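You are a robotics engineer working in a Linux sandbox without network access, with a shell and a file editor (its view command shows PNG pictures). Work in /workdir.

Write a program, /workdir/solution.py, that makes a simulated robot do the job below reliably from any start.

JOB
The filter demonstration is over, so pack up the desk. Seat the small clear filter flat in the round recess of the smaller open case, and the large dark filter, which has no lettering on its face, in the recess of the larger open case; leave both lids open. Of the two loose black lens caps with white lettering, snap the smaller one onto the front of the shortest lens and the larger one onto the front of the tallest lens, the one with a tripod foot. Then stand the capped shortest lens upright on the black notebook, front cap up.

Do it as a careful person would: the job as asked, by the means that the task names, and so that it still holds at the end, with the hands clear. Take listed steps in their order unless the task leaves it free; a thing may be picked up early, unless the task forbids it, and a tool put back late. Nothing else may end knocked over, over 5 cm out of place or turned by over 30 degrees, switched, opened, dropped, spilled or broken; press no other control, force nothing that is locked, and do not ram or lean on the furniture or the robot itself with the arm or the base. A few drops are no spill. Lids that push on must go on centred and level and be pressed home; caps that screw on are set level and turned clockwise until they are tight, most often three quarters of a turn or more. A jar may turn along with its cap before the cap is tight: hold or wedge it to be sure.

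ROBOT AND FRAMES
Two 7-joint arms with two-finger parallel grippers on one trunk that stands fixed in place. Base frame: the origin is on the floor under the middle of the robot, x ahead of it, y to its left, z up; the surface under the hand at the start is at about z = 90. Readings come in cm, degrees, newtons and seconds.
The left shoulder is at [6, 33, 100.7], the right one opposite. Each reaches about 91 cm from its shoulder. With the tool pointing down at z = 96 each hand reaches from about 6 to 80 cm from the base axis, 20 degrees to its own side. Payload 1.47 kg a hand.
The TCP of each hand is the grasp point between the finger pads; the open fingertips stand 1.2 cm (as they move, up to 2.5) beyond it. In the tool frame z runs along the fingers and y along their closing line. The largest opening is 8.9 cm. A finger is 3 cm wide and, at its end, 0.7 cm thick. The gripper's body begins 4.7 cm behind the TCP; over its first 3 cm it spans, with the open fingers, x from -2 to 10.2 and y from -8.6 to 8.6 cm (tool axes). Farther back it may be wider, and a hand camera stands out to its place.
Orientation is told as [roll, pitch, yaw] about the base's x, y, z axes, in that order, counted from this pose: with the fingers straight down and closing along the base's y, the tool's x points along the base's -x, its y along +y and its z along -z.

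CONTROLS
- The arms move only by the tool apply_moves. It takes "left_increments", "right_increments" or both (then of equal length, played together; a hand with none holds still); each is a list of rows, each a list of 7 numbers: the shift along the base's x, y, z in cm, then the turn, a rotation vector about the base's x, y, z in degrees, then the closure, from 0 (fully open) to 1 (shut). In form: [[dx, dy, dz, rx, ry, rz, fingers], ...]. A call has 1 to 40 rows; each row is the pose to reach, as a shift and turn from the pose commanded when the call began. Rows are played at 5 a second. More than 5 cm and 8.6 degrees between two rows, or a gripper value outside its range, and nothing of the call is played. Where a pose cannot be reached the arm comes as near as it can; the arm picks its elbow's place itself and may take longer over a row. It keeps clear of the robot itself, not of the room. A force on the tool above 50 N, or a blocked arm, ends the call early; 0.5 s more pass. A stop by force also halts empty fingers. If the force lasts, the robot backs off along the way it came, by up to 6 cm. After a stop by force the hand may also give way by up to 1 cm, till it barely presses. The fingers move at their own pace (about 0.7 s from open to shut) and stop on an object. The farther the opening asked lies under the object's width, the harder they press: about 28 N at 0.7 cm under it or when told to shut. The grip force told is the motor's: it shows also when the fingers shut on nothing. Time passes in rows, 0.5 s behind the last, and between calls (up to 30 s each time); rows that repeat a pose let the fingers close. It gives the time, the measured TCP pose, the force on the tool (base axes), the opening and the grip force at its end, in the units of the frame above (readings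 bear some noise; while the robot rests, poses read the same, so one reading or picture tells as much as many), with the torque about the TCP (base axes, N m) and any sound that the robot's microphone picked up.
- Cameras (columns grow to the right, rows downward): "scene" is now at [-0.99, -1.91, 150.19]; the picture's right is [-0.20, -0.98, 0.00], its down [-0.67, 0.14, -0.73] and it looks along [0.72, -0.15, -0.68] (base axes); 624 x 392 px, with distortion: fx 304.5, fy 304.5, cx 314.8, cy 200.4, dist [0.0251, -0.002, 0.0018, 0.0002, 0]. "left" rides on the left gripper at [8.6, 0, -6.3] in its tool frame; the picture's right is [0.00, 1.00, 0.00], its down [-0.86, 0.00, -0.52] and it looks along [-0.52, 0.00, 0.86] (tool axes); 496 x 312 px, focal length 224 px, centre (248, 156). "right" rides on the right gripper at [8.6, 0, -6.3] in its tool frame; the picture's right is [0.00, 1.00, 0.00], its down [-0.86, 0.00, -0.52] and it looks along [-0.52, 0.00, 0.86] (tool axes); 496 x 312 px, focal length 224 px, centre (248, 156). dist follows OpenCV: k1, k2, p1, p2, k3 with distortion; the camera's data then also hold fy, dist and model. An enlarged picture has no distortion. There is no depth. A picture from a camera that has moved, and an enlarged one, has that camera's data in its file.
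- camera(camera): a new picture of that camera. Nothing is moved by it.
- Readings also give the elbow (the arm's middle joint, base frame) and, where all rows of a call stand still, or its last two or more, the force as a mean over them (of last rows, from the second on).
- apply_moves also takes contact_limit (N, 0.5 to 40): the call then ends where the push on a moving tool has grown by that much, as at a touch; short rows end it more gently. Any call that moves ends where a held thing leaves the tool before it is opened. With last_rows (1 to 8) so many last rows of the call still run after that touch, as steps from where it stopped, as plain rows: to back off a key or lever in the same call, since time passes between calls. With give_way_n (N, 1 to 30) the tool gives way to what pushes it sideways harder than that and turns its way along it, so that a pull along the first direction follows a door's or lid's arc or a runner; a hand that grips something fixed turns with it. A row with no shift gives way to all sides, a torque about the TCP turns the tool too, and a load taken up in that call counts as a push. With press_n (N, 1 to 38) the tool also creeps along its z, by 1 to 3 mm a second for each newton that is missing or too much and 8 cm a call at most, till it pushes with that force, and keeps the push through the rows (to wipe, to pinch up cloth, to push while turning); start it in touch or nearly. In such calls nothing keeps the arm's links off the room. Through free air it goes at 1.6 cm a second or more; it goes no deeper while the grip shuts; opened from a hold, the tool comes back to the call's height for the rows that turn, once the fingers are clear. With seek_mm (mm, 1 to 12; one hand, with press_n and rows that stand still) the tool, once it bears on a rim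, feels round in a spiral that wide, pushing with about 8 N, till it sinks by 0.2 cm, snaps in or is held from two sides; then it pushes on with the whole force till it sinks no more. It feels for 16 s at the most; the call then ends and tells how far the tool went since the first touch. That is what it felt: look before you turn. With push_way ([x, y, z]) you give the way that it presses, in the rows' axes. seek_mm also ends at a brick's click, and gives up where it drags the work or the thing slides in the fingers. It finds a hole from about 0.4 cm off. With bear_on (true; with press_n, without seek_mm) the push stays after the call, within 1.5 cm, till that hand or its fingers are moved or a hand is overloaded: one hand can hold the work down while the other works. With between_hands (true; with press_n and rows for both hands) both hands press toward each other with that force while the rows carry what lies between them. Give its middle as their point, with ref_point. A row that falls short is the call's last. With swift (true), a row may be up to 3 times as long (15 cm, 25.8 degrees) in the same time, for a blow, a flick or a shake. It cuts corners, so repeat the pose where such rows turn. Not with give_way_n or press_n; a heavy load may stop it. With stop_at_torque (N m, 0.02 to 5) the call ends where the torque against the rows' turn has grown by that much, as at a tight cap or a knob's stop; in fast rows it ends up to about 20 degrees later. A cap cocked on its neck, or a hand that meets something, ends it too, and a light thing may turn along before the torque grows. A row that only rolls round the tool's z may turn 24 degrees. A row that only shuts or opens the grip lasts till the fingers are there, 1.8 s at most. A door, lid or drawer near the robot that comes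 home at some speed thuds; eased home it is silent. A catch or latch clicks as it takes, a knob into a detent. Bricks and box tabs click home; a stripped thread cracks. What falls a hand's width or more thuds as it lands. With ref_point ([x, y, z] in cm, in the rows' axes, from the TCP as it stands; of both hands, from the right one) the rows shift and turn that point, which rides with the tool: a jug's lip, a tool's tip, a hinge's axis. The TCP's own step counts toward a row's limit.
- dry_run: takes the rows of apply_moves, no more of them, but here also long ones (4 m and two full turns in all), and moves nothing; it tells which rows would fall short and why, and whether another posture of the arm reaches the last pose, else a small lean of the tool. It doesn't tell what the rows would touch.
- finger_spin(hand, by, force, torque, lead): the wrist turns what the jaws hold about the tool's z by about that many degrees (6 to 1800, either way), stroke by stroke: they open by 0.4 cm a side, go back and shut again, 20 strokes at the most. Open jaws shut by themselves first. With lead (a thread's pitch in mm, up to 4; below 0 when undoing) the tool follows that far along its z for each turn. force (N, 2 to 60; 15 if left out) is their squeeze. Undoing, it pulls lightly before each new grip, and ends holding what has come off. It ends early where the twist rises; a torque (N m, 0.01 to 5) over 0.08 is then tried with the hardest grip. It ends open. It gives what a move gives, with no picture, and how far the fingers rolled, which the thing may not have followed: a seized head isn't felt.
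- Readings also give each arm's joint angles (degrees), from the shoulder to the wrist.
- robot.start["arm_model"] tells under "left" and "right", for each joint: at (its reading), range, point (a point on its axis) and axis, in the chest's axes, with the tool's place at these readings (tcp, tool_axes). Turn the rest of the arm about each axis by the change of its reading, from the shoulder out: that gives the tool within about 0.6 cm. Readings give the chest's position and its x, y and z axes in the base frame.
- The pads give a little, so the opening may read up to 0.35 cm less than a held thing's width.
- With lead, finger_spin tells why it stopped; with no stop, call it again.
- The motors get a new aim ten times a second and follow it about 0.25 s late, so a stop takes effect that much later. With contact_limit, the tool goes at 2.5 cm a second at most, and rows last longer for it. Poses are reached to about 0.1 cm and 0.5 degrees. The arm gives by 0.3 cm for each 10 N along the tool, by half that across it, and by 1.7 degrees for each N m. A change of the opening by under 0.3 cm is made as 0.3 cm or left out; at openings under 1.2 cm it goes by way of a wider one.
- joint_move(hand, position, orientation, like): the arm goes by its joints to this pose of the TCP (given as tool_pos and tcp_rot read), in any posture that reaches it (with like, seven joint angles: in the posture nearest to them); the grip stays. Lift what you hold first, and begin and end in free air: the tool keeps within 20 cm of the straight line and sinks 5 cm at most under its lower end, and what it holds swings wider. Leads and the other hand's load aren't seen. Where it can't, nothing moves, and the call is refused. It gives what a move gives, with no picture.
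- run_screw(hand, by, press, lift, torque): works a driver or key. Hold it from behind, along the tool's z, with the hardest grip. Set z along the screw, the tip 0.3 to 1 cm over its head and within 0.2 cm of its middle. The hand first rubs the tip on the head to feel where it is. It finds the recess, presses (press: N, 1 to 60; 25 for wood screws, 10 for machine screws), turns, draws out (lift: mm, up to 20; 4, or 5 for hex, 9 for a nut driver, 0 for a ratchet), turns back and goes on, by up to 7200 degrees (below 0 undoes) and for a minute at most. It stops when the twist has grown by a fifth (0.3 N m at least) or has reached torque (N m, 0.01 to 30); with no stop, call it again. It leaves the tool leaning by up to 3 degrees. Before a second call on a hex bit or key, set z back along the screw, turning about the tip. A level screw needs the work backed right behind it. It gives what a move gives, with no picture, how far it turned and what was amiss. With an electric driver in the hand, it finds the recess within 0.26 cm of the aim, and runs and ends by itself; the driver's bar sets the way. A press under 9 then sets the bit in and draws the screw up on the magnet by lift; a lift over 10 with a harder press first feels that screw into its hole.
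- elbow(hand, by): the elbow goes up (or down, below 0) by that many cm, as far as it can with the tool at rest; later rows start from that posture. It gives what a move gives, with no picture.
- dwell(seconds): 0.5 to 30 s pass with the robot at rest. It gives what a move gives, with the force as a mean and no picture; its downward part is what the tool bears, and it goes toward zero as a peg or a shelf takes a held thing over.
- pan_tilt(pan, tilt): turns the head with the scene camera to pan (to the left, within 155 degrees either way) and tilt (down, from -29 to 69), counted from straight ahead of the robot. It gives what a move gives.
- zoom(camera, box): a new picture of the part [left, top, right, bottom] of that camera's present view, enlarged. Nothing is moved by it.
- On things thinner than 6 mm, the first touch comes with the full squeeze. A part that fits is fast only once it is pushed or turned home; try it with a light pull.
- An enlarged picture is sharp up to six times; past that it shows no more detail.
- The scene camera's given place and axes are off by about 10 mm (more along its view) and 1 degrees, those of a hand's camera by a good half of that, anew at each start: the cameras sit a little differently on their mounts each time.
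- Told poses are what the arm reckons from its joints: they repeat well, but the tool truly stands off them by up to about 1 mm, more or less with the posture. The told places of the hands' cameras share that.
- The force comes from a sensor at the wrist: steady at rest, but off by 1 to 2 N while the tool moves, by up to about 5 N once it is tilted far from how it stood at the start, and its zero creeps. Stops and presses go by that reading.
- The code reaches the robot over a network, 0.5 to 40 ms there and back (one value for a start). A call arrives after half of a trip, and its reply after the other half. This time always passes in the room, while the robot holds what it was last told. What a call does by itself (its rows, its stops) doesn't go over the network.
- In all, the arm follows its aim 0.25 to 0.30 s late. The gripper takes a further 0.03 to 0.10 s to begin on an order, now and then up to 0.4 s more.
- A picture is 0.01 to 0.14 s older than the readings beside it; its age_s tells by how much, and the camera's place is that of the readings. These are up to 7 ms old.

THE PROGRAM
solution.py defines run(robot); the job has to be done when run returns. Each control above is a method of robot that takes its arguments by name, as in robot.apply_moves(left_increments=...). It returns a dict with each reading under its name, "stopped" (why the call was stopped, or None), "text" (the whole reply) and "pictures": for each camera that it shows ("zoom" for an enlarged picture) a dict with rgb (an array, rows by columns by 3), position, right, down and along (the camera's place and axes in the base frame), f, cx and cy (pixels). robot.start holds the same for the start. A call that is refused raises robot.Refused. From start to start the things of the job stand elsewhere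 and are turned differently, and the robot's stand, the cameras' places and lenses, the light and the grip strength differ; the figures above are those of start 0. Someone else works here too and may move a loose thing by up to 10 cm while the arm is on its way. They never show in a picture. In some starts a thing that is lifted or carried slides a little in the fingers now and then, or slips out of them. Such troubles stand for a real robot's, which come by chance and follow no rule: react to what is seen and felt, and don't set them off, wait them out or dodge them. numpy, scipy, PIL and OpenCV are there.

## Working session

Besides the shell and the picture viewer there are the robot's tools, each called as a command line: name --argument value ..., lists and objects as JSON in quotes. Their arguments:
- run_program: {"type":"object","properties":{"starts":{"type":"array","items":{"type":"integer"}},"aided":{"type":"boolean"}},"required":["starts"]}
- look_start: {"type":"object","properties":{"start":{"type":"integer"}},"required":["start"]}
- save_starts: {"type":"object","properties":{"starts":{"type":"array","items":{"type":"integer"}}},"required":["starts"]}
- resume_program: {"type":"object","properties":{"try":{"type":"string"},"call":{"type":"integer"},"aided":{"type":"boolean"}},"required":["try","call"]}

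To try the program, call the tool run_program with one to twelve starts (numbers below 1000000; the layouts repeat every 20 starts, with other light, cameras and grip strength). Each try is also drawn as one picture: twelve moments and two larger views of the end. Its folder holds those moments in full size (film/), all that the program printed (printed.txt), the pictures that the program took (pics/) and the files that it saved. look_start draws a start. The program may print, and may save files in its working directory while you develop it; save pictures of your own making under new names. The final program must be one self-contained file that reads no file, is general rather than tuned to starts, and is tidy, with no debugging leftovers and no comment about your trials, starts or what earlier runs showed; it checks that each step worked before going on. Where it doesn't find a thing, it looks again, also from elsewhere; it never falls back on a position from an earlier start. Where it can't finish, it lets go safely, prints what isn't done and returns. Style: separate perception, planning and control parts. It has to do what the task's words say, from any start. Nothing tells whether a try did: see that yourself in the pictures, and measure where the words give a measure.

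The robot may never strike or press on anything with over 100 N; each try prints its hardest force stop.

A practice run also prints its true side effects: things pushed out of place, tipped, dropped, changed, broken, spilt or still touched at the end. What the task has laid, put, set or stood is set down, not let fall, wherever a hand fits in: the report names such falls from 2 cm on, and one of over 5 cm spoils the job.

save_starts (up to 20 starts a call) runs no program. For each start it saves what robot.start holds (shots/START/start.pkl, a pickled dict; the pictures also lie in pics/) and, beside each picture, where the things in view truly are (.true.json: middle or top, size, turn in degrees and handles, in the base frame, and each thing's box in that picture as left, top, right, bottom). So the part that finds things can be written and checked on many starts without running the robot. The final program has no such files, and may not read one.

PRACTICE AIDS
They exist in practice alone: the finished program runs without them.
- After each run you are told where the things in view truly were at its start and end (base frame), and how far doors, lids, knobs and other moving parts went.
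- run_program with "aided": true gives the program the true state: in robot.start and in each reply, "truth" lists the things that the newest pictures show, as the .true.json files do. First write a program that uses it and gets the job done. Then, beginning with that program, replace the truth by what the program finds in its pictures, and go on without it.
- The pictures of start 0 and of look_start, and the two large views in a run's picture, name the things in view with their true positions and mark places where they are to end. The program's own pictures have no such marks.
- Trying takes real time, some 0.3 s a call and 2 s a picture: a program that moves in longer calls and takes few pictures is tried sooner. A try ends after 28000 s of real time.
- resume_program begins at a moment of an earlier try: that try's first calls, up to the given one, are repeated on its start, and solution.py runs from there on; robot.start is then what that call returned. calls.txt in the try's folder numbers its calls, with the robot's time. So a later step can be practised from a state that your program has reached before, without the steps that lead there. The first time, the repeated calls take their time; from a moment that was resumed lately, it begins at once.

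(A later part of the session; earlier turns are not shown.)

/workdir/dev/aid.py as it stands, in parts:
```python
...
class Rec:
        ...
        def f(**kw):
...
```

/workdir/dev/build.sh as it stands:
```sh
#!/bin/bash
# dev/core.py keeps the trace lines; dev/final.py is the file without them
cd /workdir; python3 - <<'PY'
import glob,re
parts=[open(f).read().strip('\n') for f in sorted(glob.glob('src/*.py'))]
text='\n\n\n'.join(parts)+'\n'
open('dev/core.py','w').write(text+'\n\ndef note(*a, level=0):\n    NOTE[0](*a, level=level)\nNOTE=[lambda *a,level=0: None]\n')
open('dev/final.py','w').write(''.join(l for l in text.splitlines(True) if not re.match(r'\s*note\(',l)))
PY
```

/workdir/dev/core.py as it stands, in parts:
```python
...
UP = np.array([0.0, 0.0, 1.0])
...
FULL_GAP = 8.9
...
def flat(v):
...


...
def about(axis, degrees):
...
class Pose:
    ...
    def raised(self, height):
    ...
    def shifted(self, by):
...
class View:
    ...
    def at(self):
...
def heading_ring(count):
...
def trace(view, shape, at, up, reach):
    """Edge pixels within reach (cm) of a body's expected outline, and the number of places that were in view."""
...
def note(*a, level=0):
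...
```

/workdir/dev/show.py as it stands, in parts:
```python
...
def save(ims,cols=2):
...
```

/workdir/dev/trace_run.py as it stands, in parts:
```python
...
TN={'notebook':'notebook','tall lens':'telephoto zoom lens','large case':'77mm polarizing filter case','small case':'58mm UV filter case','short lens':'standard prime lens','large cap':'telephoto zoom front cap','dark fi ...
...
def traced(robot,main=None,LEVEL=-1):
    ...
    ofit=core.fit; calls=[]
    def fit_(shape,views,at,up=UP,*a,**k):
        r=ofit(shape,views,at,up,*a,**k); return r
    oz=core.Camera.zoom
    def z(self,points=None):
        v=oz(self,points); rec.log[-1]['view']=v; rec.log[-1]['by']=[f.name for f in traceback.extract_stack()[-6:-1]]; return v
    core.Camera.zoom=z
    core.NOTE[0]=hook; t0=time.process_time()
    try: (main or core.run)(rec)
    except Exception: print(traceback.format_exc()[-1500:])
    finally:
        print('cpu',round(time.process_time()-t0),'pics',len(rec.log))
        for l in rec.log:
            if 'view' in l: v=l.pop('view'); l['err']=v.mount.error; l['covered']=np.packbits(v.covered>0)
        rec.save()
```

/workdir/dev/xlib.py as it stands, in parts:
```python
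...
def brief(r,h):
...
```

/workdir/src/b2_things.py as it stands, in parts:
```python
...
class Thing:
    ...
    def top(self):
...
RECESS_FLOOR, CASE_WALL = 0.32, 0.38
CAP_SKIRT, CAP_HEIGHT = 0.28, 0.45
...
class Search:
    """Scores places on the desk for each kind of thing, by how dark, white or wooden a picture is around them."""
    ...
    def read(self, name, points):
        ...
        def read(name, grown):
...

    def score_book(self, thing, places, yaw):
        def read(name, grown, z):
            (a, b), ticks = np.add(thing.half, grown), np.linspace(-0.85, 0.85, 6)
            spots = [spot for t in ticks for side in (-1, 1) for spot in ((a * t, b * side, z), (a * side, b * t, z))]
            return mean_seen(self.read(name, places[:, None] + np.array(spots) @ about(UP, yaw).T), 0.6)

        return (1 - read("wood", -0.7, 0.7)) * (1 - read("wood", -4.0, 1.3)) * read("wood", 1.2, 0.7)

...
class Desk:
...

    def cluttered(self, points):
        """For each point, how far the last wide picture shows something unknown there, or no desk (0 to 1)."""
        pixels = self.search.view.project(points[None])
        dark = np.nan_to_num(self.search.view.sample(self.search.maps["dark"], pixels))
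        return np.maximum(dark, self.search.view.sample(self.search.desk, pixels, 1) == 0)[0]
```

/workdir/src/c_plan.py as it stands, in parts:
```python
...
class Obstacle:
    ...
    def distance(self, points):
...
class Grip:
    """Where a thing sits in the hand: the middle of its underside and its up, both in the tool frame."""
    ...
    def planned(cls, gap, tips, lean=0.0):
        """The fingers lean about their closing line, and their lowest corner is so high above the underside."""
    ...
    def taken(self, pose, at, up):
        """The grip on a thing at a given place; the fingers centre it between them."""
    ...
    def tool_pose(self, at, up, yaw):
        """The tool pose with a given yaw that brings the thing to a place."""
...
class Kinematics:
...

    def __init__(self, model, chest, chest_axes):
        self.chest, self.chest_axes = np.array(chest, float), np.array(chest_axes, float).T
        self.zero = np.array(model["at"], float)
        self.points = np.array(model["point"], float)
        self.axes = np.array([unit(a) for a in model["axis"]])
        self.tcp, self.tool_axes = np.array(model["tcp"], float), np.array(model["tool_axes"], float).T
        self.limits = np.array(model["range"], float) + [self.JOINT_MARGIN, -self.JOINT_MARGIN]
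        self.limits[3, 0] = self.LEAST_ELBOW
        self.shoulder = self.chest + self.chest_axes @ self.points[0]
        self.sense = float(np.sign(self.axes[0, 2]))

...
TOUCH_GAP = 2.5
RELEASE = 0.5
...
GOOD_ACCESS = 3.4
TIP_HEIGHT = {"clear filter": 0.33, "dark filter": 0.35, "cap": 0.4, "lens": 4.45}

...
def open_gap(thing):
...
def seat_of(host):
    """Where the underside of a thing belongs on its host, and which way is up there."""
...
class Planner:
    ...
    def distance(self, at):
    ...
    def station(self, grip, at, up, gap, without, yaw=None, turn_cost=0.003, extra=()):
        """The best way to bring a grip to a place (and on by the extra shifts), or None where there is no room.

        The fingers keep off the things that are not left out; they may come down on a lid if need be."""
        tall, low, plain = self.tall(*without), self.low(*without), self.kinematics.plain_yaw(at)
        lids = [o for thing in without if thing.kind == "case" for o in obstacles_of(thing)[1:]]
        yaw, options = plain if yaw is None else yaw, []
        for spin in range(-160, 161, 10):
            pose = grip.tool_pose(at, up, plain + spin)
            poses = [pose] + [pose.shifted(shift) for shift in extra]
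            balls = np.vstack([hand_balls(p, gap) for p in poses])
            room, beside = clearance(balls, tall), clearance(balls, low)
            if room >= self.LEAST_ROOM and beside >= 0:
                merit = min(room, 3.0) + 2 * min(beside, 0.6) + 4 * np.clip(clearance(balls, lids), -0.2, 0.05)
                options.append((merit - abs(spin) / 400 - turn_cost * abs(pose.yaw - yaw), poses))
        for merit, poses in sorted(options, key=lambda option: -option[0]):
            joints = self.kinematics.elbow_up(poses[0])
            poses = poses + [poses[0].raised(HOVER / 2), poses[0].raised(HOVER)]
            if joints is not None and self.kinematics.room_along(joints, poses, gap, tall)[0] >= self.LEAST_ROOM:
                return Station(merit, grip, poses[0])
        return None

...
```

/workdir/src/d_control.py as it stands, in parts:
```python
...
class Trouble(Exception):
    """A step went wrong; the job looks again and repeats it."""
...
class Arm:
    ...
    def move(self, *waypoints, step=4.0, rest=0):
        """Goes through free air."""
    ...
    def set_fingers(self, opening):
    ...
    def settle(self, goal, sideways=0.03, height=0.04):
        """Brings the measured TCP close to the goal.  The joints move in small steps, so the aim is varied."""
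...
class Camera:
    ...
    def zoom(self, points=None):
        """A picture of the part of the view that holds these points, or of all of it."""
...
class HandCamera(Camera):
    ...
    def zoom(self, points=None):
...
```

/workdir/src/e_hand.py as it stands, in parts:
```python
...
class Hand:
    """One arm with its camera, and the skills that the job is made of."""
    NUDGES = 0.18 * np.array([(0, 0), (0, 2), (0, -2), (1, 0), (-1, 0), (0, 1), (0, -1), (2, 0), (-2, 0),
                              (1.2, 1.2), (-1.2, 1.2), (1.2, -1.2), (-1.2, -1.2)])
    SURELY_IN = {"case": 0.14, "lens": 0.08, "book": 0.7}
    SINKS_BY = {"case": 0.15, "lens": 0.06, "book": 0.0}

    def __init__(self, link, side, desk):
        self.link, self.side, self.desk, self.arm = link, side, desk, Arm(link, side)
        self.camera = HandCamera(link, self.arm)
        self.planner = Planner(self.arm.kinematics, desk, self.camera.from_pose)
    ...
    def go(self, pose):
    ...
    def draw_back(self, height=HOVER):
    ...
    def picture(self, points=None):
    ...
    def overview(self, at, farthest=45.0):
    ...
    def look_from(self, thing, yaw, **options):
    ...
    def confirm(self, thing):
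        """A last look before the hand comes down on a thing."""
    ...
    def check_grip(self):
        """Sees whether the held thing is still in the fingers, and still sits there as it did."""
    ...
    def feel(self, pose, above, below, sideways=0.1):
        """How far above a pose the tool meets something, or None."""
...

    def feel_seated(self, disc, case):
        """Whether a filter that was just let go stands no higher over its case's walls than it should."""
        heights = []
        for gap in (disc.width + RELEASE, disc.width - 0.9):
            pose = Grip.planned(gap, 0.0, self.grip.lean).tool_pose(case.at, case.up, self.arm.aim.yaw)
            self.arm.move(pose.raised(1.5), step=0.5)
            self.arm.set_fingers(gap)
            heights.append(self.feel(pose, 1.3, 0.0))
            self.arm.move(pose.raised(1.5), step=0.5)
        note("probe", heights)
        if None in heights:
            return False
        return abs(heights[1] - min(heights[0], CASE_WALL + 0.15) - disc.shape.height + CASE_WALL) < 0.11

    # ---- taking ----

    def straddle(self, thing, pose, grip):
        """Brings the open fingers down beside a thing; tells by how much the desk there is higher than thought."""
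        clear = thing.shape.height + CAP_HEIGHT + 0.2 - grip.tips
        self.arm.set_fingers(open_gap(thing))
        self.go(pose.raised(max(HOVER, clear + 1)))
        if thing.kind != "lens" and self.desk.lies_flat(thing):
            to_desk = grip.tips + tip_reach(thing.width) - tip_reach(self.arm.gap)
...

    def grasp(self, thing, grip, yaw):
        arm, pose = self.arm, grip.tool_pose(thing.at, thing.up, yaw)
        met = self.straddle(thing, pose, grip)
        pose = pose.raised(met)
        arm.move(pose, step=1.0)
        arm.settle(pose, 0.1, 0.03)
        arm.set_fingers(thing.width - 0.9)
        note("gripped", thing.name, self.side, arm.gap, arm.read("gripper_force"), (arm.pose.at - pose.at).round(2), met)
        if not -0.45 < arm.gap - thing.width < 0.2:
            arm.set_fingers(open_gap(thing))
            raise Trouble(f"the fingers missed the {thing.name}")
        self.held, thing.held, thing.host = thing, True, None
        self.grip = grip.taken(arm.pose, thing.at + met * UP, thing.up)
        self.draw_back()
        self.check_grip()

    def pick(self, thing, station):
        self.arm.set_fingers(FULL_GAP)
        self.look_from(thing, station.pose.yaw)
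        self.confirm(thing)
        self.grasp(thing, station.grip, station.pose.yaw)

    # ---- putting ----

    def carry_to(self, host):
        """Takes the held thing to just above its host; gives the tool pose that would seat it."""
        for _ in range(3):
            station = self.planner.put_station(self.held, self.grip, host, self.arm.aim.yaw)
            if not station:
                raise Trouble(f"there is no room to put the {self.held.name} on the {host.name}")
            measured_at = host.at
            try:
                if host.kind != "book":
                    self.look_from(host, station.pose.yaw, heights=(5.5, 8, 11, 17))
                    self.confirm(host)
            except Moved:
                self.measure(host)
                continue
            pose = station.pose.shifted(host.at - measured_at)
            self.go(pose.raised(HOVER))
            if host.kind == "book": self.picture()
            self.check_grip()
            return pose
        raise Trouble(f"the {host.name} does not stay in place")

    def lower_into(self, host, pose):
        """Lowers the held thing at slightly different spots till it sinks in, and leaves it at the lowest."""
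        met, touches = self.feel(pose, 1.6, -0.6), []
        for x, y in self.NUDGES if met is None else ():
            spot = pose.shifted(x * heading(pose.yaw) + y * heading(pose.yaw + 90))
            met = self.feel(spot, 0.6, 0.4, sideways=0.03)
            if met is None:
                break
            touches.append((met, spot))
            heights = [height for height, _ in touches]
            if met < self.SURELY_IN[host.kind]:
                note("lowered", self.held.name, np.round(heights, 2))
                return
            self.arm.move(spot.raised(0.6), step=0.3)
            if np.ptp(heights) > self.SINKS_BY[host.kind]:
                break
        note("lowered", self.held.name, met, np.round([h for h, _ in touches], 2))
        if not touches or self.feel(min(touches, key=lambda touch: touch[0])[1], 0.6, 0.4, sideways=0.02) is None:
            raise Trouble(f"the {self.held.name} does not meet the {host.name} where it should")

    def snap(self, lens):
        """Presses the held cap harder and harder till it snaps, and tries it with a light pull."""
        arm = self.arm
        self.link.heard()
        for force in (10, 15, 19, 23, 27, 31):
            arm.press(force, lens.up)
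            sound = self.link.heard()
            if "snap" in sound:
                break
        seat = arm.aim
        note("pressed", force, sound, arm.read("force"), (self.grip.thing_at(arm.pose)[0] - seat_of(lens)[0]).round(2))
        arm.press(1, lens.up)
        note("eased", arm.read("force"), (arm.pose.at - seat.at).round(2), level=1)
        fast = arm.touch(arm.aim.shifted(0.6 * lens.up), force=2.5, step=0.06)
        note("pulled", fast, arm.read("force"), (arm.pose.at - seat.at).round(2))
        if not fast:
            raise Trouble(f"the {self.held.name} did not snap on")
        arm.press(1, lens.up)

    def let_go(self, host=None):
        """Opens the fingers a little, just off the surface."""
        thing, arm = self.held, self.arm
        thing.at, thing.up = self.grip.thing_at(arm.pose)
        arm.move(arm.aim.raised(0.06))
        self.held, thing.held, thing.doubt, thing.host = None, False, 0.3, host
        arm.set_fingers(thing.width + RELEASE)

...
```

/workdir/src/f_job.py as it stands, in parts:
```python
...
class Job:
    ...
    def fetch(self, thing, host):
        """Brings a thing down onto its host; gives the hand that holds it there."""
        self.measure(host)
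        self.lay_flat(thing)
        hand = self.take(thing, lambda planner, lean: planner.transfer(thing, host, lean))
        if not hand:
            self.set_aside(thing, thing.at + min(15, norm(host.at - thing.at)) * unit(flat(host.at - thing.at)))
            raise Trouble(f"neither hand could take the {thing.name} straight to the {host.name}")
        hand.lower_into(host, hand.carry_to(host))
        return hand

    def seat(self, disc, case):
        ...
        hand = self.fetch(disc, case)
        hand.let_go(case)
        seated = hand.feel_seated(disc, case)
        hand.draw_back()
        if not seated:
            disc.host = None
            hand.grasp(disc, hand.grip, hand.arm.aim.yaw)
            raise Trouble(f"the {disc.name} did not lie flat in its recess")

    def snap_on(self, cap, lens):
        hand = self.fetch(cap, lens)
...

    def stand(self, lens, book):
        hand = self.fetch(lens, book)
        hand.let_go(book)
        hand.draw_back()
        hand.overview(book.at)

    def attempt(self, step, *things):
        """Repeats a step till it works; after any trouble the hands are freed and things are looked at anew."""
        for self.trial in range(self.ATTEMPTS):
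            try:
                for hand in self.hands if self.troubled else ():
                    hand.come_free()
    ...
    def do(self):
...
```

View /workdir/view/a.png

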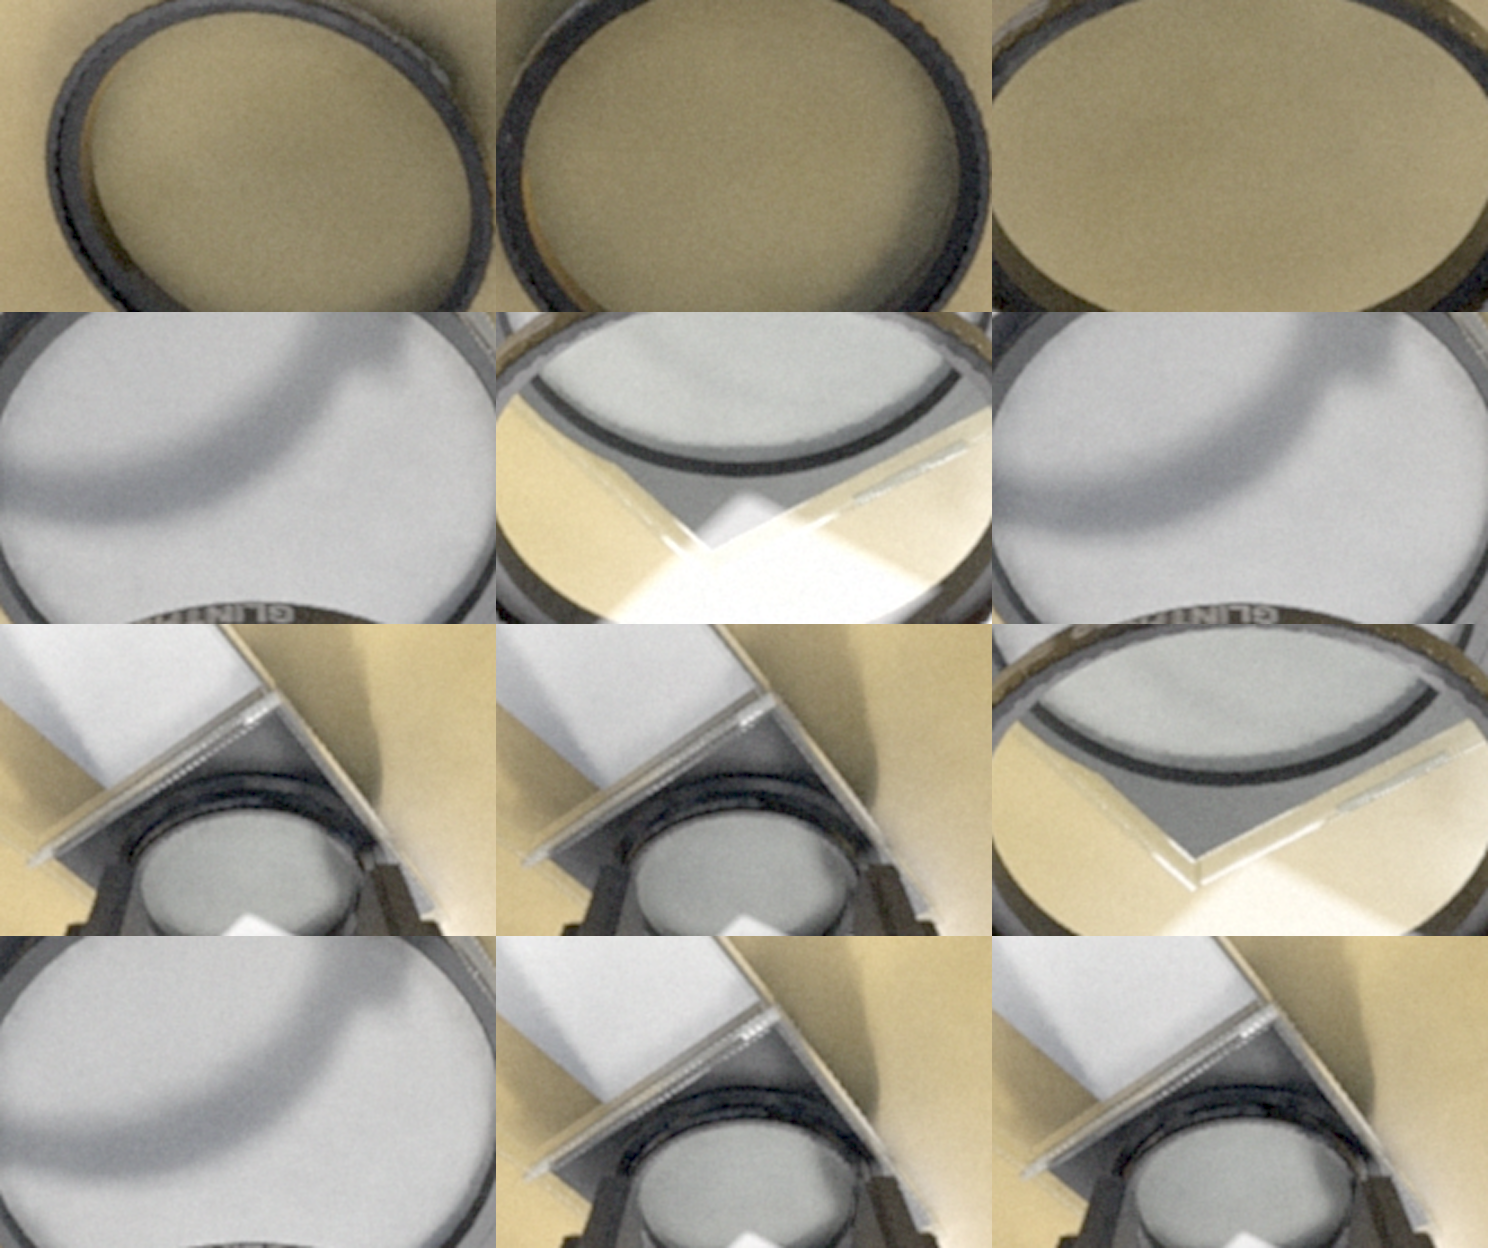

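```bash
cd /workdir; grep -h gripped runs/016*/trace.txt; python3 - <<'E'
def sub(p,a,b):
    s=open(p).read(); assert s.count(a)==1,(p,a,s.count(a)); open(p,'w').write(s.replace(a,b))
def cut(p,a,b,new):
    s=open(p).read(); i=s.index(a); j=s.index(b,i); open(p,'w').write(s[:i]+new+s[j:])
H='src/e_hand.py'; J='src/f_job.py'; P='src/c_plan.py'; B='src/b2_things.py'
cut(H,"    NUDGES =","\n    def __init__","")
cut(H,"    def lower_into(","    def snap(",'''    def lower_onto(self, host, pose):
        """Lowers the held thing till it is just above its seat."""
        met = self.feel(pose, 1.6, -0.65)
        if met is None:
            met = self.feel(pose, 0.65, 0.4) if host.kind == "book" else self.find_seat(pose, PLAY[host.kind])
        if met is None or met > 0.6:
            raise Trouble(f"the {self.held.name} does not meet the {host.name} where it should")

    def find_seat(self, pose, play):
        """Touches down on rings of spots till some lie deeper than others, and goes to the middle of those."""
        touches = []
        for spots in (np.vstack([np.zeros(3), 1.15 * heading_ring(4)]), 2.4 * heading_ring(8), 4 * heading_ring(12)):
            for spot in play * spots @ about(UP, pose.yaw).T:
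                met = self.feel(pose.shifted(spot), 0.6, 0.4, sideways=0.06)
                if met is None:
                    return None
                touches.append(flat(self.arm.pose.at - pose.raised(met).at) + met * UP)
                self.arm.move(pose.shifted(spot).raised(0.6), step=0.3)
            heights = np.array(touches)[:, 2]
            if np.ptp(heights) > 0.06:
                break
        deepest = np.array(touches)[heights < heights.min() + 0.035].mean(0)
        note("touches", self.held.name, np.round(touches, 2).tolist(), "->", deepest.round(2))
        seat = pose.shifted(flat(deepest))
        self.arm.settle(seat.raised(0.6), 0.05, 0.1)
        self.arm.move(seat.raised(deepest[2] + 0.12), step=0.2)
        self.arm.settle(seat.raised(deepest[2] + 0.12), 0.025, 0.05)
        return deepest[2]

''')
sub(H,'''        arm.move(arm.aim.raised(0.06))
''','')
sub(H,'"""Opens the fingers a little, just off the surface."""','"""Opens the fingers a little."""')
cut(H,"    def feel_seated(","    # ---- taking",'''    def feel_height(self, at, up, gap):
        """How far above a place the fingertips meet something when they are so far apart, or None."""
        pose = Grip.planned(gap, 0.0, self.grip.lean).tool_pose(at, up, self.arm.aim.yaw)
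        self.arm.move(pose.raised(1.5), step=0.5)
        self.arm.set_fingers(gap)
        met = self.feel(pose, 1.3, 0.4)
        self.arm.move(pose.raised(1.5), step=0.5)
        return met

    def feel_riding(self, disc, case):
        """By how much a filter that was just let go stands higher over its case's walls than it should."""
        walls, ring = (self.feel_height(case.at, case.up, disc.width + wider) for wider in (RELEASE, -0.9))
        note("probe", disc.name, walls, ring, ring - walls - disc.shape.height + CASE_WALL)
        if walls is None or ring is None:
            return np.inf
        return ring - disc.shape.height - min(walls - CASE_WALL, 0.2)

''')
cut(H,"    def grasp(","    # ---- putting",'''    def close_on(self, thing, grip):
        arm = self.arm
        arm.set_fingers(thing.width - 0.9)
        note("gripped", thing.name, self.side, arm.gap, arm.read("gripper_force"))
        if not -0.45 < arm.gap - thing.width < 0.2:
            arm.set_fingers(open_gap(thing))
            raise Trouble(f"the fingers missed the {thing.name}")
        self.held, thing.held, thing.host = thing, True, None
        self.grip = grip.taken(arm.pose, thing.at, thing.up)
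        self.draw_back()
        self.check_grip()

    def pick(self, thing, station):
        self.arm.set_fingers(FULL_GAP)
        self.look_from(thing, station.pose.yaw)
        self.confirm(thing)
        pose = station.grip.tool_pose(thing.at, thing.up, station.pose.yaw)
        met = self.straddle(thing, pose, station.grip)
        thing.at = thing.at + met * UP
        self.arm.move(pose.raised(met), step=1.0)
        self.arm.settle(pose.raised(met), 0.1, 0.03)
        self.close_on(thing, station.grip)

    def take_back(self, thing):
        """Takes hold again of a thing that was just let go."""
        pose = self.grip.tool_pose(thing.at, thing.up, self.arm.aim.yaw)
        self.arm.set_fingers(thing.width + RELEASE + 0.2)
        met = self.feel(pose, 1.3, 0.0)
        if met is not None and met > 0.1:
            raise Trouble(f"the fingers did not get down beside the {thing.name}")
        self.close_on(thing, self.grip)

''')
sub(H,'''            if host.kind == "book": self.picture()
''','''            if host.kind == "book" and not self.desk.still_there(host, self.picture()):
                raise Trouble(f"the {host.name} has been moved")
''')
sub(P,'''TIP_HEIGHT = {"clear filter": 0.33, "dark filter": 0.35, "cap": 0.4, "lens": 4.45}''','''TIP_HEIGHT = {"clear filter": 0.38, "dark filter": 0.38, "cap": 0.4, "lens": 4.45}
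PLAY = {"case": 0.1, "lens": 0.2}''')
sub(P,"merit = min(room, 3.0) + 2","merit = min(room, 3.0) - stretch + 2")
sub(P,"        yaw, options = plain if yaw is None else yaw, []\n","        yaw, stretch, options = plain if yaw is None else yaw, max(0.0, self.distance(at) - 55) / 30, []\n")
sub(B,"def score_book(self, thing, places, yaw):","def score_book(self, thing, places, yaw, shown=0.6):")
sub(B,"about(UP, yaw).T), 0.6)","about(UP, yaw).T), shown)")
sub(B,'''    def cluttered(''','''    def still_there(self, book, view):
        """Whether the part of the notebook that a picture shows is where it was."""
        score = Search(view, self.height).score_book(book, book.at[None], book.yaw, 0.2)[0]
        note("notebook there", score)
        return not score < 0.6

    def cluttered(''')
sub(J,"hand.lower_into(host, hand.carry_to(host))","hand.lower_onto(host, hand.carry_to(host))")
cut(J,"        hand.let_go(case)","    def snap_on",'''        hand.let_go(case)
        disc.at = disc.at - 0.1 * disc.up
        riding = hand.feel_riding(disc, case)
        if riding > (0.065 if self.trial < 3 else 0.15):
            hand.take_back(disc)
            raise Trouble(f"the {disc.name} did not lie flat in its recess")
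        hand.draw_back()

''')
sub(J,'''        hand.let_go(book)
        hand.draw_back()
        hand.overview(book.at)
''','''        hand.let_go(book)
        hand.draw_back()
        met = hand.feel_height(seat_of(book)[0] + (lens.shape.height + CAP_HEIGHT) * UP, UP, TOUCH_GAP)
        note("lens top", met)
        hand.draw_back()
        if met is None or abs(met) > 0.3:
            lens.host, lens.lost = None, True
            raise Trouble(f"the {lens.name} does not stand capped on the {book.name}")
''')
sub(J,"hand.feel_height(seat_of(book)[0] + (lens.shape.height + CAP_HEIGHT) * UP, UP, TOUCH_GAP)","hand.feel_height(flat(lens.at) + top * UP, UP, TOUCH_GAP)")
sub(J,"        met = hand.feel_height(flat","        top = book.top[2] + lens.shape.height + CAP_HEIGHT\n        met = hand.feel_height(flat")
sub('dev/trace_run.py',"        rec.save()","""        rec.save()
        T=rec.T; o=[]
        for a,b in(('clear filter','small case'),('dark filter','large case'),('small cap','short lens'),('large cap','tall lens'),('short lens','notebook')):
            try: f,k=T[TN[a]],T[TN[b]]; o.append(f"{a}: {(np.array(f['centre'])-k['centre']).round(1)} t{f['tilt']}/{k['tilt']} z{f['foot_top_z']}")
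            except Exception: o.append(a+' ?')
        print('END',' | '.join(o),file=full,flush=True)""")
sub('dev/trace_run.py',"    try: (main or core.run)(rec)\n","""    def full_run(r):
        J=core.Job(r); J.do(); J.head.zoom()
    try: (main or full_run)(rec)
""")
E
bash dev/build.sh; cat > solution.py <<'E'
import sys; sys.path.insert(0,'/workdir/dev')
from trace_run import traced
def run(robot): traced(robot)
E
cat > dev/brief.sh <<'E'
#!/bin/bash
# brief.sh RUN [pattern]
for d in /workdir/runs/$1*; do echo "== $d"; grep -E "${2:-TROUBLE|lost|slide|put down|probe|pressed|END|lens top|there|mount}" $d/trace.txt | cut -c1-${W:-250}; grep -A12 Traceback $d/printed.txt | tail -6; done
E
chmod +x dev/brief.sh
```

```text
114s #18 gripped clear filter 5.98 22.3 [ 0.    0.02 -0.01]
226s #35 gripped dark filter 7.77 26.2 [ 0.06 -0.01  0.13]
289s #45 gripped small cap 5.98 22.7 [ 0.04 -0.    0.02]
377s #55 gripped large cap 7.88 27.7 [-0.04  0.11  0.02]
```

run_program --starts '[21,23,31]' --aided true

```text
start 21: the program ran to its end; ended at 688 s after 504 calls; force stops 0; side effects: none; picture: runs/020_start21/film.png
truly, at the start (base frame, cm): 58mm UV filter middle [40.9, 9.9, 90.3], turned 38.0 degrees; 58mm UV filter case top [57.7, 16.7, 90.3], turned 83.0 degrees; 77mm polarizing filter middle [44.0, 2.0, 90.2], turned -90.0 degrees; 77mm polarizing filter case top [59.0, 2.0, 90.3], turned 90.0 degrees; standard prime lens middle [53.0, -11.0, 93.6], turned -90.0 degrees; telephoto zoom lens middle [57.0, 30.0, 101.5], turned -90.0 degrees; standard prime rear cap middle [53.0, -11.0, 90.7], turned -90.0 degrees; notebook middle [57.0, -28.0, 90.6], turned -90.0 degrees; standard prime front cap middle [42.0, -14.0, 90.4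], turned -90.0 degrees; standard lens focus ring middle [53.0, -11.0, 94.9], turned to 0.0 degrees (shut 0.0, open 110.0); 77mm polarizer ring middle [44.0, 2.0, 90.6], turned to -0.0 degrees (shut 0.0, open 360.0); telephoto lens focus ring middle [57.0, 30.0, 107.3], turned to 0.0 degrees (shut 0.0, open 110.0); telephoto lens zoom ring middle [57.0, 30.0, 102.5], turned to 0.0 degrees (shut 0.0, open 80.0); 77mm polarizing filter case middle [59.0, 2.0, 90.4], turned 90.0 degrees
truly, at the end (base frame, cm): 58mm UV filter middle [56.1, 12.7, 90.7], turned 29.0 degrees; 58mm UV filter case top [56.2, 12.8, 90.3], turned 83.0 degrees; 77mm polarizing filter middle [59.0, 2.0, 90.5], turned -120.0 degrees; 77mm polarizing filter case top [59.0, 2.0, 90.3], turned 90.0 degrees; standard prime lens middle [57.0, -27.9, 94.9], turned -89.0 degrees; telephoto zoom lens middle [57.0, 30.0, 101.5], turned -90.0 degrees; standard prime rear cap middle [57.0, -27.9, 92.0], turned -89.0 degrees; notebook middle [57.0, -28.0, 90.6], turned -90.0 degrees
truly, parts that move: standard lens focus ring turns from 0 (shut) to 110 (open) degrees: 0 at the start, 0 to 0 on the way, 0 at the end; 77mm polarizer ring turns from 0 (shut) to 360 (open) degrees: -0 at the start, -1.6 to -0 on the way, -1.6 at the end; telephoto lens focus ring turns from 0 (shut) to 110 (open) degrees: 0 at the start, 0 to 0 on the way, 0 at the end; telephoto lens zoom ring turns from 0 (shut) to 80 (open) degrees: 0 at the start, 0 to 0 on the way, 0 at the end; tripod collar turns from 0 (shut) to 90 (open) degrees: 0 at the start, 0 to 0 on the way, 0 at the end; 77mm polarizing filter case lid turns from 0 (shut) to 175 (open) degrees: 175 at the start, 175 to 175 on the way, 175 at the end;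 58mm neutral density filter case lid turns from 0 (shut) to 175 (open) degrees: -0 at the start, -0 to -0 on the way, -0 at the end; 58mm UV filter case lid turns from 0 (shut) to 175 (open) degrees: 175 at the start, 175 to 175 on the way, 175 at the end
the fingers did not find the desk; trying again
the fingers did not find the desk; trying again
the fingers did not find the desk; trying again
the fingers did not find the desk; trying again
the fingers did not find the desk; trying again
the fingers did not find the desk; trying again
the fingers did not find the desk; trying again
the fingers did not find the desk; trying again
the fingers did not find the desk; trying again
the fingers did not find the desk; trying again
the fingers did not find the desk; trying again
the fingers did not find the desk; trying again
cpu 20 pics 95

start 23: the program ran to its end; ended at 873 s after 613 calls; force stops 0; side effects: none; picture: runs/020_start23/film.png
truly, at the start (base frame, cm): 58mm UV filter middle [37.3, 16.5, 90.3], turned -123.0 degrees; 58mm UV filter case top [59.4, 16.4, 90.3], turned -141.0 degrees; 77mm polarizing filter middle [44.0, 7.0, 90.2], turned -90.0 degrees; 77mm polarizing filter case top [59.0, 7.3, 90.9], turned 90.0 degrees; standard prime lens middle [53.0, -6.0, 93.6], turned -90.0 degrees; telephoto zoom lens middle [57.0, 35.0, 101.5], turned -90.0 degrees; standard prime rear cap middle [53.0, -6.0, 90.7], turned -90.0 degrees; notebook middle [57.0, -23.0, 90.6], turned -90.0 degrees; standard prime front cap middle [42.0, -9.0, 90.4], turned -90.0 degrees; standard lens focus ring middle [53.0, -6.0, 94.9], turned to 0.0 degrees (shut 0.0, open 110.0); 77mm polarizer ring middle [44.0, 7.0, 90.6], turned to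 -0.0 degrees (shut 0.0, open 360.0); telephoto lens focus ring middle [57.0, 35.0, 107.3], turned to 0.0 degrees (shut 0.0, open 110.0)
truly, at the end (base frame, cm): 58mm UV filter middle [59.4, 16.4, 90.7], turned -122.0 degrees; 58mm UV filter case top [59.5, 16.4, 90.3], turned -141.0 degrees; 77mm polarizing filter middle [58.5, 5.6, 90.5], turned 5.0 degrees; 77mm polarizing filter case top [58.5, 5.7, 90.3], turned 90.0 degrees; standard prime lens middle [57.3, -23.0, 94.9], turned -89.0 degrees; telephoto zoom lens middle [57.1, 34.9, 101.5], turned -90.0 degrees; standard prime rear cap middle [57.3, -23.0, 92.0], turned -89.0 degrees; notebook middle [57.0, -23.0, 90.6], turned -90.0 degrees
truly, parts that move: standard lens focus ring turns from 0 (shut) to 110 (open) degrees: 0 at the start, 0 to 0 on the way, 0 at the end; 77mm polarizer ring turns from 0 (shut) to 360 (open) degrees: -0 at the start, -0.9 to -0 on the way, -0.6 at the end; telephoto lens focus ring turns from 0 (shut) to 110 (open) degrees: 0 at the start, 0 to 0 on the way, 0 at the end; telephoto lens zoom ring turns from 0 (shut) to 80 (open) degrees: 0 at the start, 0 to 0 on the way, 0 at the end; 58mm UV filter case lid turns from 0 (shut) to 175 (open) degrees: 175 at the start, 175 to 175 on the way, 175 at the end; tripod collar turns from 0 (shut) to 90 (open) degrees: 0 at the start, 0 to 0 on the way, 0 at the end; 58mm neutral density filter case lid turns from 0 (shut) to 175 (open) degrees: -0 at the start, -0 to -0 on the way, -0 at the end; 77mm polarizing filter case lid turns from 0 (shut) to 175 (open) degrees: 175 at the start, 175 to 175 on the way, 175 at the end
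the fingers did not find the desk; trying again
the fingers did not find the desk; trying again
the fingers did not find the desk; trying again
the fingers did not find the desk; trying again
the fingers did not find the desk; trying again
the fingers did not find the desk; trying again
the fingers did not find the desk; trying again
the fingers did not find the desk; trying again
the fingers did not find the desk; trying again
the fingers did not find the desk; trying again
the fingers did not find the desk; trying again
the fingers did not find the desk; trying again
the dark filter did not lie flat in its recess; trying again
cpu 24 pics 114

start 31: the program ran to its end; ended at 916 s after 577 calls; force stops 0; side effects: none; picture: runs/020_start31/film.png
truly, at the start (base frame, cm): 58mm UV filter middle [42.2, -8.2, 90.3], turned -135.0 degrees; 58mm UV filter case top [40.3, 7.6, 90.3], turned 36.0 degrees; 77mm polarizing filter middle [44.0, -8.0, 90.9], turned -90.0 degrees; 77mm polarizing filter case top [59.0, -8.0, 90.3], turned 90.0 degrees; standard prime lens middle [53.0, -21.0, 93.6], turned -90.0 degrees; telephoto zoom lens middle [57.0, 20.0, 101.5], turned -90.0 degrees; standard prime rear cap middle [53.0, -21.0, 90.7], turned -90.0 degrees; notebook middle [57.0, -38.0, 90.6], turned -90.0 degrees; telephoto lens focus ring middle [57.0, 20.0, 107.3], turned to 0.0 degrees (shut 0.0, open 110.0); telephoto lens zoom ring middle [57.0, 20.0, 102.5], turned to 0.0 degrees (shut 0.0, open 80.0); tripod collar middle [57.0, 18.6, 97.2], turned to 0.0 degrees (shut 0.0, open 90.0); 58mm UV filter case middle [40.3, 7.6, 90.4], turned 36.0 degrees; telephoto zoom front cap middle [43.0, 20.0, 90.4], turned -90.0 degrees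; 58mm UV filter case lid middle [44.9, 1.2, 90.5], turned to 175.0 degrees (shut 0.0, open 175.0); 77mm polarizer ring middle [44.0, -8.0, 91.3], turned to -0.0 degrees (shut 0.0, open 360.0); telephoto zoom rear cap middle [57.0, 20.0, 90.7], turned -90.0 degrees
truly, at the end (base frame, cm): 58mm UV filter middle [40.3, 7.7, 90.7], turned -84.0 degrees; 58mm UV filter case top [40.3, 7.6, 90.3], turned 36.0 degrees; 77mm polarizing filter middle [58.7, -8.7, 90.8], turned -105.0 degrees; 77mm polarizing filter case top [59.0, -8.0, 90.3], turned 90.0 degrees; standard prime lens middle [57.2, -38.0, 94.9], turned -95.0 degrees; telephoto zoom lens middle [57.0, 20.0, 101.5], turned -90.0 degrees; standard prime rear cap middle [57.2, -38.0, 92.0], turned -95.0 degrees; notebook middle [57.0, -38.0, 90.6], turned -90.0 degrees
truly, parts that move: telephoto lens focus ring turns from 0 (shut) to 110 (open) degrees: 0 at the start, 0 to 0 on the way, 0 at the end; telephoto lens zoom ring turns from 0 (shut) to 80 (open) degrees: 0 at the start, 0 to 0 on the way, 0 at the end; tripod collar turns from 0 (shut) to 90 (open) degrees: 0 at the start, 0 to 0 on the way, 0 at the end; 58mm UV filter case lid turns from 0 (shut) to 175 (open) degrees: 175 at the start, 175 to 175 on the way, 175 at the end; 77mm polarizer ring turns from 0 (shut) to 360 (open) degrees: -0 at the start, -4.7 to -0 on the way, -4.7 at the end; standard lens focus ring turns from 0 (shut) to 110 (open) degrees: 0 at the start, 0 to 0.1 on the way, 0.1 at the end; 77mm polarizing filter case lid turns from 0 (shut) to 175 (open) degrees: 175 at the start, 175 to 175 on the way, 175 at the end; 58mm neutral density filter case lid turns from 0 (shut) to 175 (open) degrees: -0 at the start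, -0 to -0 on the way, -0 at the end
the right arm did not arrive: stopped in row 8 (right hand): the held thing left the tool; the commanded pose is now the measured one; trying again
the large case does not stay in sight; trying again
the large case does not stay in sight; trying again
the large case could not be measured; trying again
the large case could not be measured; trying again
the large case does not stay in sight; trying again
the right arm did not arrive: stopped in row 6 (right hand): the held thing left the tool; the commanded pose is now the measured one; trying again
the short lens has been moved; trying again
Not done: the dark filter is not on the large case.
cpu 19 pics 142
```

```bash
cd /workdir; W=330 dev/brief.sh 020 "TROUBLE|lost|slide|put down|probe|pressed|END|lens top|there|mount|touches|desk height" | grep -v "did not find the desk"
```

```text
== /workdir/runs/020_start21
62s #14 desk height 89.96
80s #20 mount [ 0.351 -0.228 -0.218 -0.    -0.002 -0.004] large case [59.0 2.0 t0 z90.0 y90.0] (0.04,0.05,90.28 t0.1 s0.93 v1.00)
141s #33 mount [ 0.389 -0.558 -0.155 -0.002  0.     0.   ] large case [59.0 2.0 t0 z90.0 y90.0] (0.04,-0.02,90.28 t0.0 s0.96 v1.00)
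175s #39 slide small case [57.7 16.7 t0 z90.0 y83.0] [-1.6 -3.9  0. ] 5.19 left (merit 3.51 yaw 93 lean 30)
308s #56 touches clear filter [[-0.02, 0.0, 0.06], [-0.09, 0.09, 0.09], [-0.09, -0.14, 0.35], [0.12, -0.06, 0.15], [0.03, 0.15, 0.15]] -> [-0.05  0.05  0.08]
328s #56 probe clear filter 0.48 0.79 0.02
408s #66 touches dark filter [[-0.01, 0.04, 0.02], [-0.07, 0.07, -0.01], [-0.08, -0.08, 0.1], [0.06, -0.08, 0.09], [0.05, 0.07, 0.09]] -> [-0.04  0.05  0.01]
430s #66 probe dark filter 0.40 0.79 0.06
506s #76 touches small cap [[-0.01, 0.0, 0.21], [-0.14, -0.19, 0.31], [0.24, -0.13, 0.32], [0.11, 0.17, 0.33], [-0.17, 0.22, 0.33]] -> [-0.01  0.    0.21]
515s #76 pressed 19 snap [-2.9 -1.3 19.1] [0.17 0.06 0.05]
601s #86 touches large cap [[-0.04, 0.05, 0.2], [-0.09, 0.15, 0.18], [-0.23, -0.16, 0.33], [0.25, -0.15, 0.31], [0.16, 0.17, 0.27]] -> [-0.06  0.1   0.19]
615s #86 pressed 19 snap [-1.4 -0.5 18.7] [-0.06  0.05 -0.05]
662s #93 notebook there 0.99
681s #94 lens top 0.12
END clear filter: [ 0.  -0.1  0.3] t0/0 z[90.3, 91.0] | dark filter: [0.  0.  0.1] t0/0 z[90.3, 90.8] | small cap: [0.  0.  2.9] t0/0 z[97.4, 98.2] | large cap: [ 0.   0.  10.8] t0/0 z[112.0, 112.7] | short lens: [0.  0.1 4.3] t0/0 z[92.1, 97.6]
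== /workdir/runs/020_start23
65s #15 desk height 89.98
85s #21 mount [-0.134 -0.401  0.168  0.005 -0.005 -0.015] large case [59.0 7.3 t5 z90.0 y90.0] (0.12,-0.07,90.30 t5.2 s0.96 v1.00)
93s #23 mount height small cap [42.0 -9.0 t0 z90.0 y-90.0] (0.06,-0.04,89.27 t0.0 s0.81 v1.00)
157s #35 slide large case [59.0 7.3 t5 z90.0 y90.0] [-1.1 -2.8  0. ] 2.24 left (merit 4.05 yaw 194 lean 0)
191s #42 mount [ 0.147  0.273 -0.93  -0.001  0.003  0.002] large case [59.0 7.3 t5 z90.0 y90.0] (0.04,-0.03,91.00 t5.4 s1.00 v1.00)
204s #44 mount height large cap [43.0 35.0 t0 z90.0 y-90.0] (-0.02,-0.03,90.00 t0.0 s1.00 v1.00)
338s #61 touches clear filter [[-0.03, -0.0, -0.05], [-0.12, 0.01, -0.02], [-0.02, -0.08, 0.06], [0.07, -0.06, 0.01], [0.07, 0.16, 0.08]] -> [-0.08  0.   -0.04]
364s #61 probe clear filter 0.37 0.67 0.01
446s #71 touches dark filter [[-0.05, -0.03, 0.05], [-0.04, -0.02, 0.05], [0.06, -0.13, 0.09], [0.07, 0.03, 0.12], [-0.02, 0.12, 0.14]] -> [-0.05 -0.02  0.05]
467s #71 probe dark filter 0.35 0.77 0.08
476s #72 TROUBLE the dark filter did not lie flat in its recess
488s #72 put down dark filter [46.4 9.6 t0 z90.0 y-47.0] [46.4  9.6 90. ] 0.10
581s #85 touches dark filter [[0.03, 0.01, 0.09], [-0.16, -0.05, 0.06], [0.06, -0.15, 0.05], [0.16, 0.05, 0.13], [-0.04, 0.08, 0.11]] -> [-0.05 -0.1   0.06]
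602s #85 probe dark filter 0.39 0.75 0.02
682s #95 touches small cap [[0.03, -0.03, 0.11], [-0.18, -0.18, 0.12], [0.21, -0.16, 0.23], [0.14, 0.2, 0.24], [-0.12, 0.13, 0.27]] -> [-0.08 -0.1   0.12]
695s #95 pressed 19 snap [-3.6 -1.9 18.2] [ 0.09  0.02 -0.07]
787s #105 touches large cap [[0.03, -0.07, 0.16], [-0.13, -0.11, 0.32], [0.03, -0.07, 0.15], [0.25, 0.1, 0.27], [-0.2, 0.16, 0.26]] -> [ 0.03 -0.07  0.15]
795s #105 pressed 19 snap [-0.6 -0.2 18.6] [ 0.05 -0.05 -0.05]
848s #112 notebook there 1.00
866s #113 lens top 0.11
END clear filter: [-0.1  0.   0.3] t0/0 z[90.3, 91.0] | dark filter: [ 0.  -0.1  0.1] t0/0 z[90.3, 90.8] | small cap: [0.  0.  2.9] t0/0 z[97.4, 98.2] | large cap: [ 0.   0.  10.8] t0/0 z[112.0, 112.7] | short lens: [0.3 0.  4.3] t0/0 z[92.1, 97.6]
== /workdir/runs/020_start31
31s #2 desk height 89.99
53s #8 mount [-0.319  0.101  0.085 -0.004  0.001  0.002] small case [40.3 7.6 t0 z90.0 y36.0] (-0.01,0.02,90.31 t0.1 s1.00 v1.00)
84s #15 mount [-0.568 -0.441  0.104  0.001  0.007  0.003] large case [59.0 -8.0 t0 z90.0 y90.0] (-0.01,-0.08,90.31 t0.2 s0.97 v1.00)
180s #29 put down dark filter [64.2 -20.0 t0 z90.0 y-107.0] [ 64. -20.  90.] 0.25
320s #48 touches clear filter [[-0.03, -0.01, 0.08], [-0.01, -0.11, 0.27], [0.13, -0.03, 0.11], [0.03, 0.17, 0.0], [-0.12, -0.01, 0.11]] -> [0.03 0.17 0.  ]
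338s #48 probe clear filter 0.34 0.65 0.02
394s #56 TROUBLE the right arm did not arrive: stopped in row 8 (right hand): the held thing left the tool; the commanded pose is now the measured one
408s #59 lost large case [59.0 -8.0 t0 z90.0 y90.0]
413s #61 lost large case [59.0 -8.0 t0 z90.0 y90.0]
429s #65 lost large case [59.0 -8.0 t0 z90.0 y90.0]
439s #68 TROUBLE the large case does not stay in sight
460s #71 lost large case [59.0 -8.0 t0 z90.0 y90.0]
477s #75 lost large case [59.0 -8.0 t0 z90.0 y90.0]
494s #79 lost large case [59.0 -8.0 t0 z90.0 y90.0]
503s #82 TROUBLE the large case does not stay in sight
522s #85 TROUBLE the large case could not be measured
537s #88 TROUBLE the large case could not be measured
552s #90 lost large case [59.0 -8.0 t0 z90.0 y90.0]
569s #94 lost large case [59.0 -8.0 t0 z90.0 y90.0]
586s #98 lost large case [59.0 -8.0 t0 z90.0 y90.0]
595s #101 TROUBLE the large case does not stay in sight
673s #111 touches small cap [[-0.03, 0.02, 0.17], [-0.16, -0.24, 0.29], [0.21, -0.08, 0.29], [0.15, 0.2, 0.27], [-0.21, 0.07, 0.24]] -> [-0.03  0.02  0.17]
685s #111 pressed 19 snap [-4.3 -1.7 18.8] [ 0.16  0.07 -0.01]
776s #121 touches large cap [[0.01, -0.0, 0.15], [-0.12, 0.08, 0.16], [-0.18, -0.19, 0.27], [0.15, -0.14, 0.27], [0.16, 0.14, 0.25]] -> [-0.05  0.04  0.16]
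784s #121 pressed 19 snap [-0.6  0.3 18.7] [-0.01  0.   -0.02]
831s #127 TROUBLE the right arm did not arrive: stopped in row 6 (right hand): the held thing left the tool; the commanded pose is now the measured one
852s #132 lost short lens [55.0 -26.2 t0 z90.8 y-92.0]
852s #133 TROUBLE the short lens has been moved
891s #140 notebook there 0.95
909s #141 lens top 0.08
END clear filter: [0.  0.1 0.3] t0/0 z[90.3, 91.0] | dark filter: [-0.3 -0.7  0.4] t4/0 z[90.3, 91.3] | small cap: [0.  0.  2.9] t0/0 z[97.4, 98.2] | large cap: [ 0.   0.  10.9] t0/0 z[112.0, 112.7] | short lens: [0.2 0.  4.3] t0/0 z[92.1, 97.6]
```

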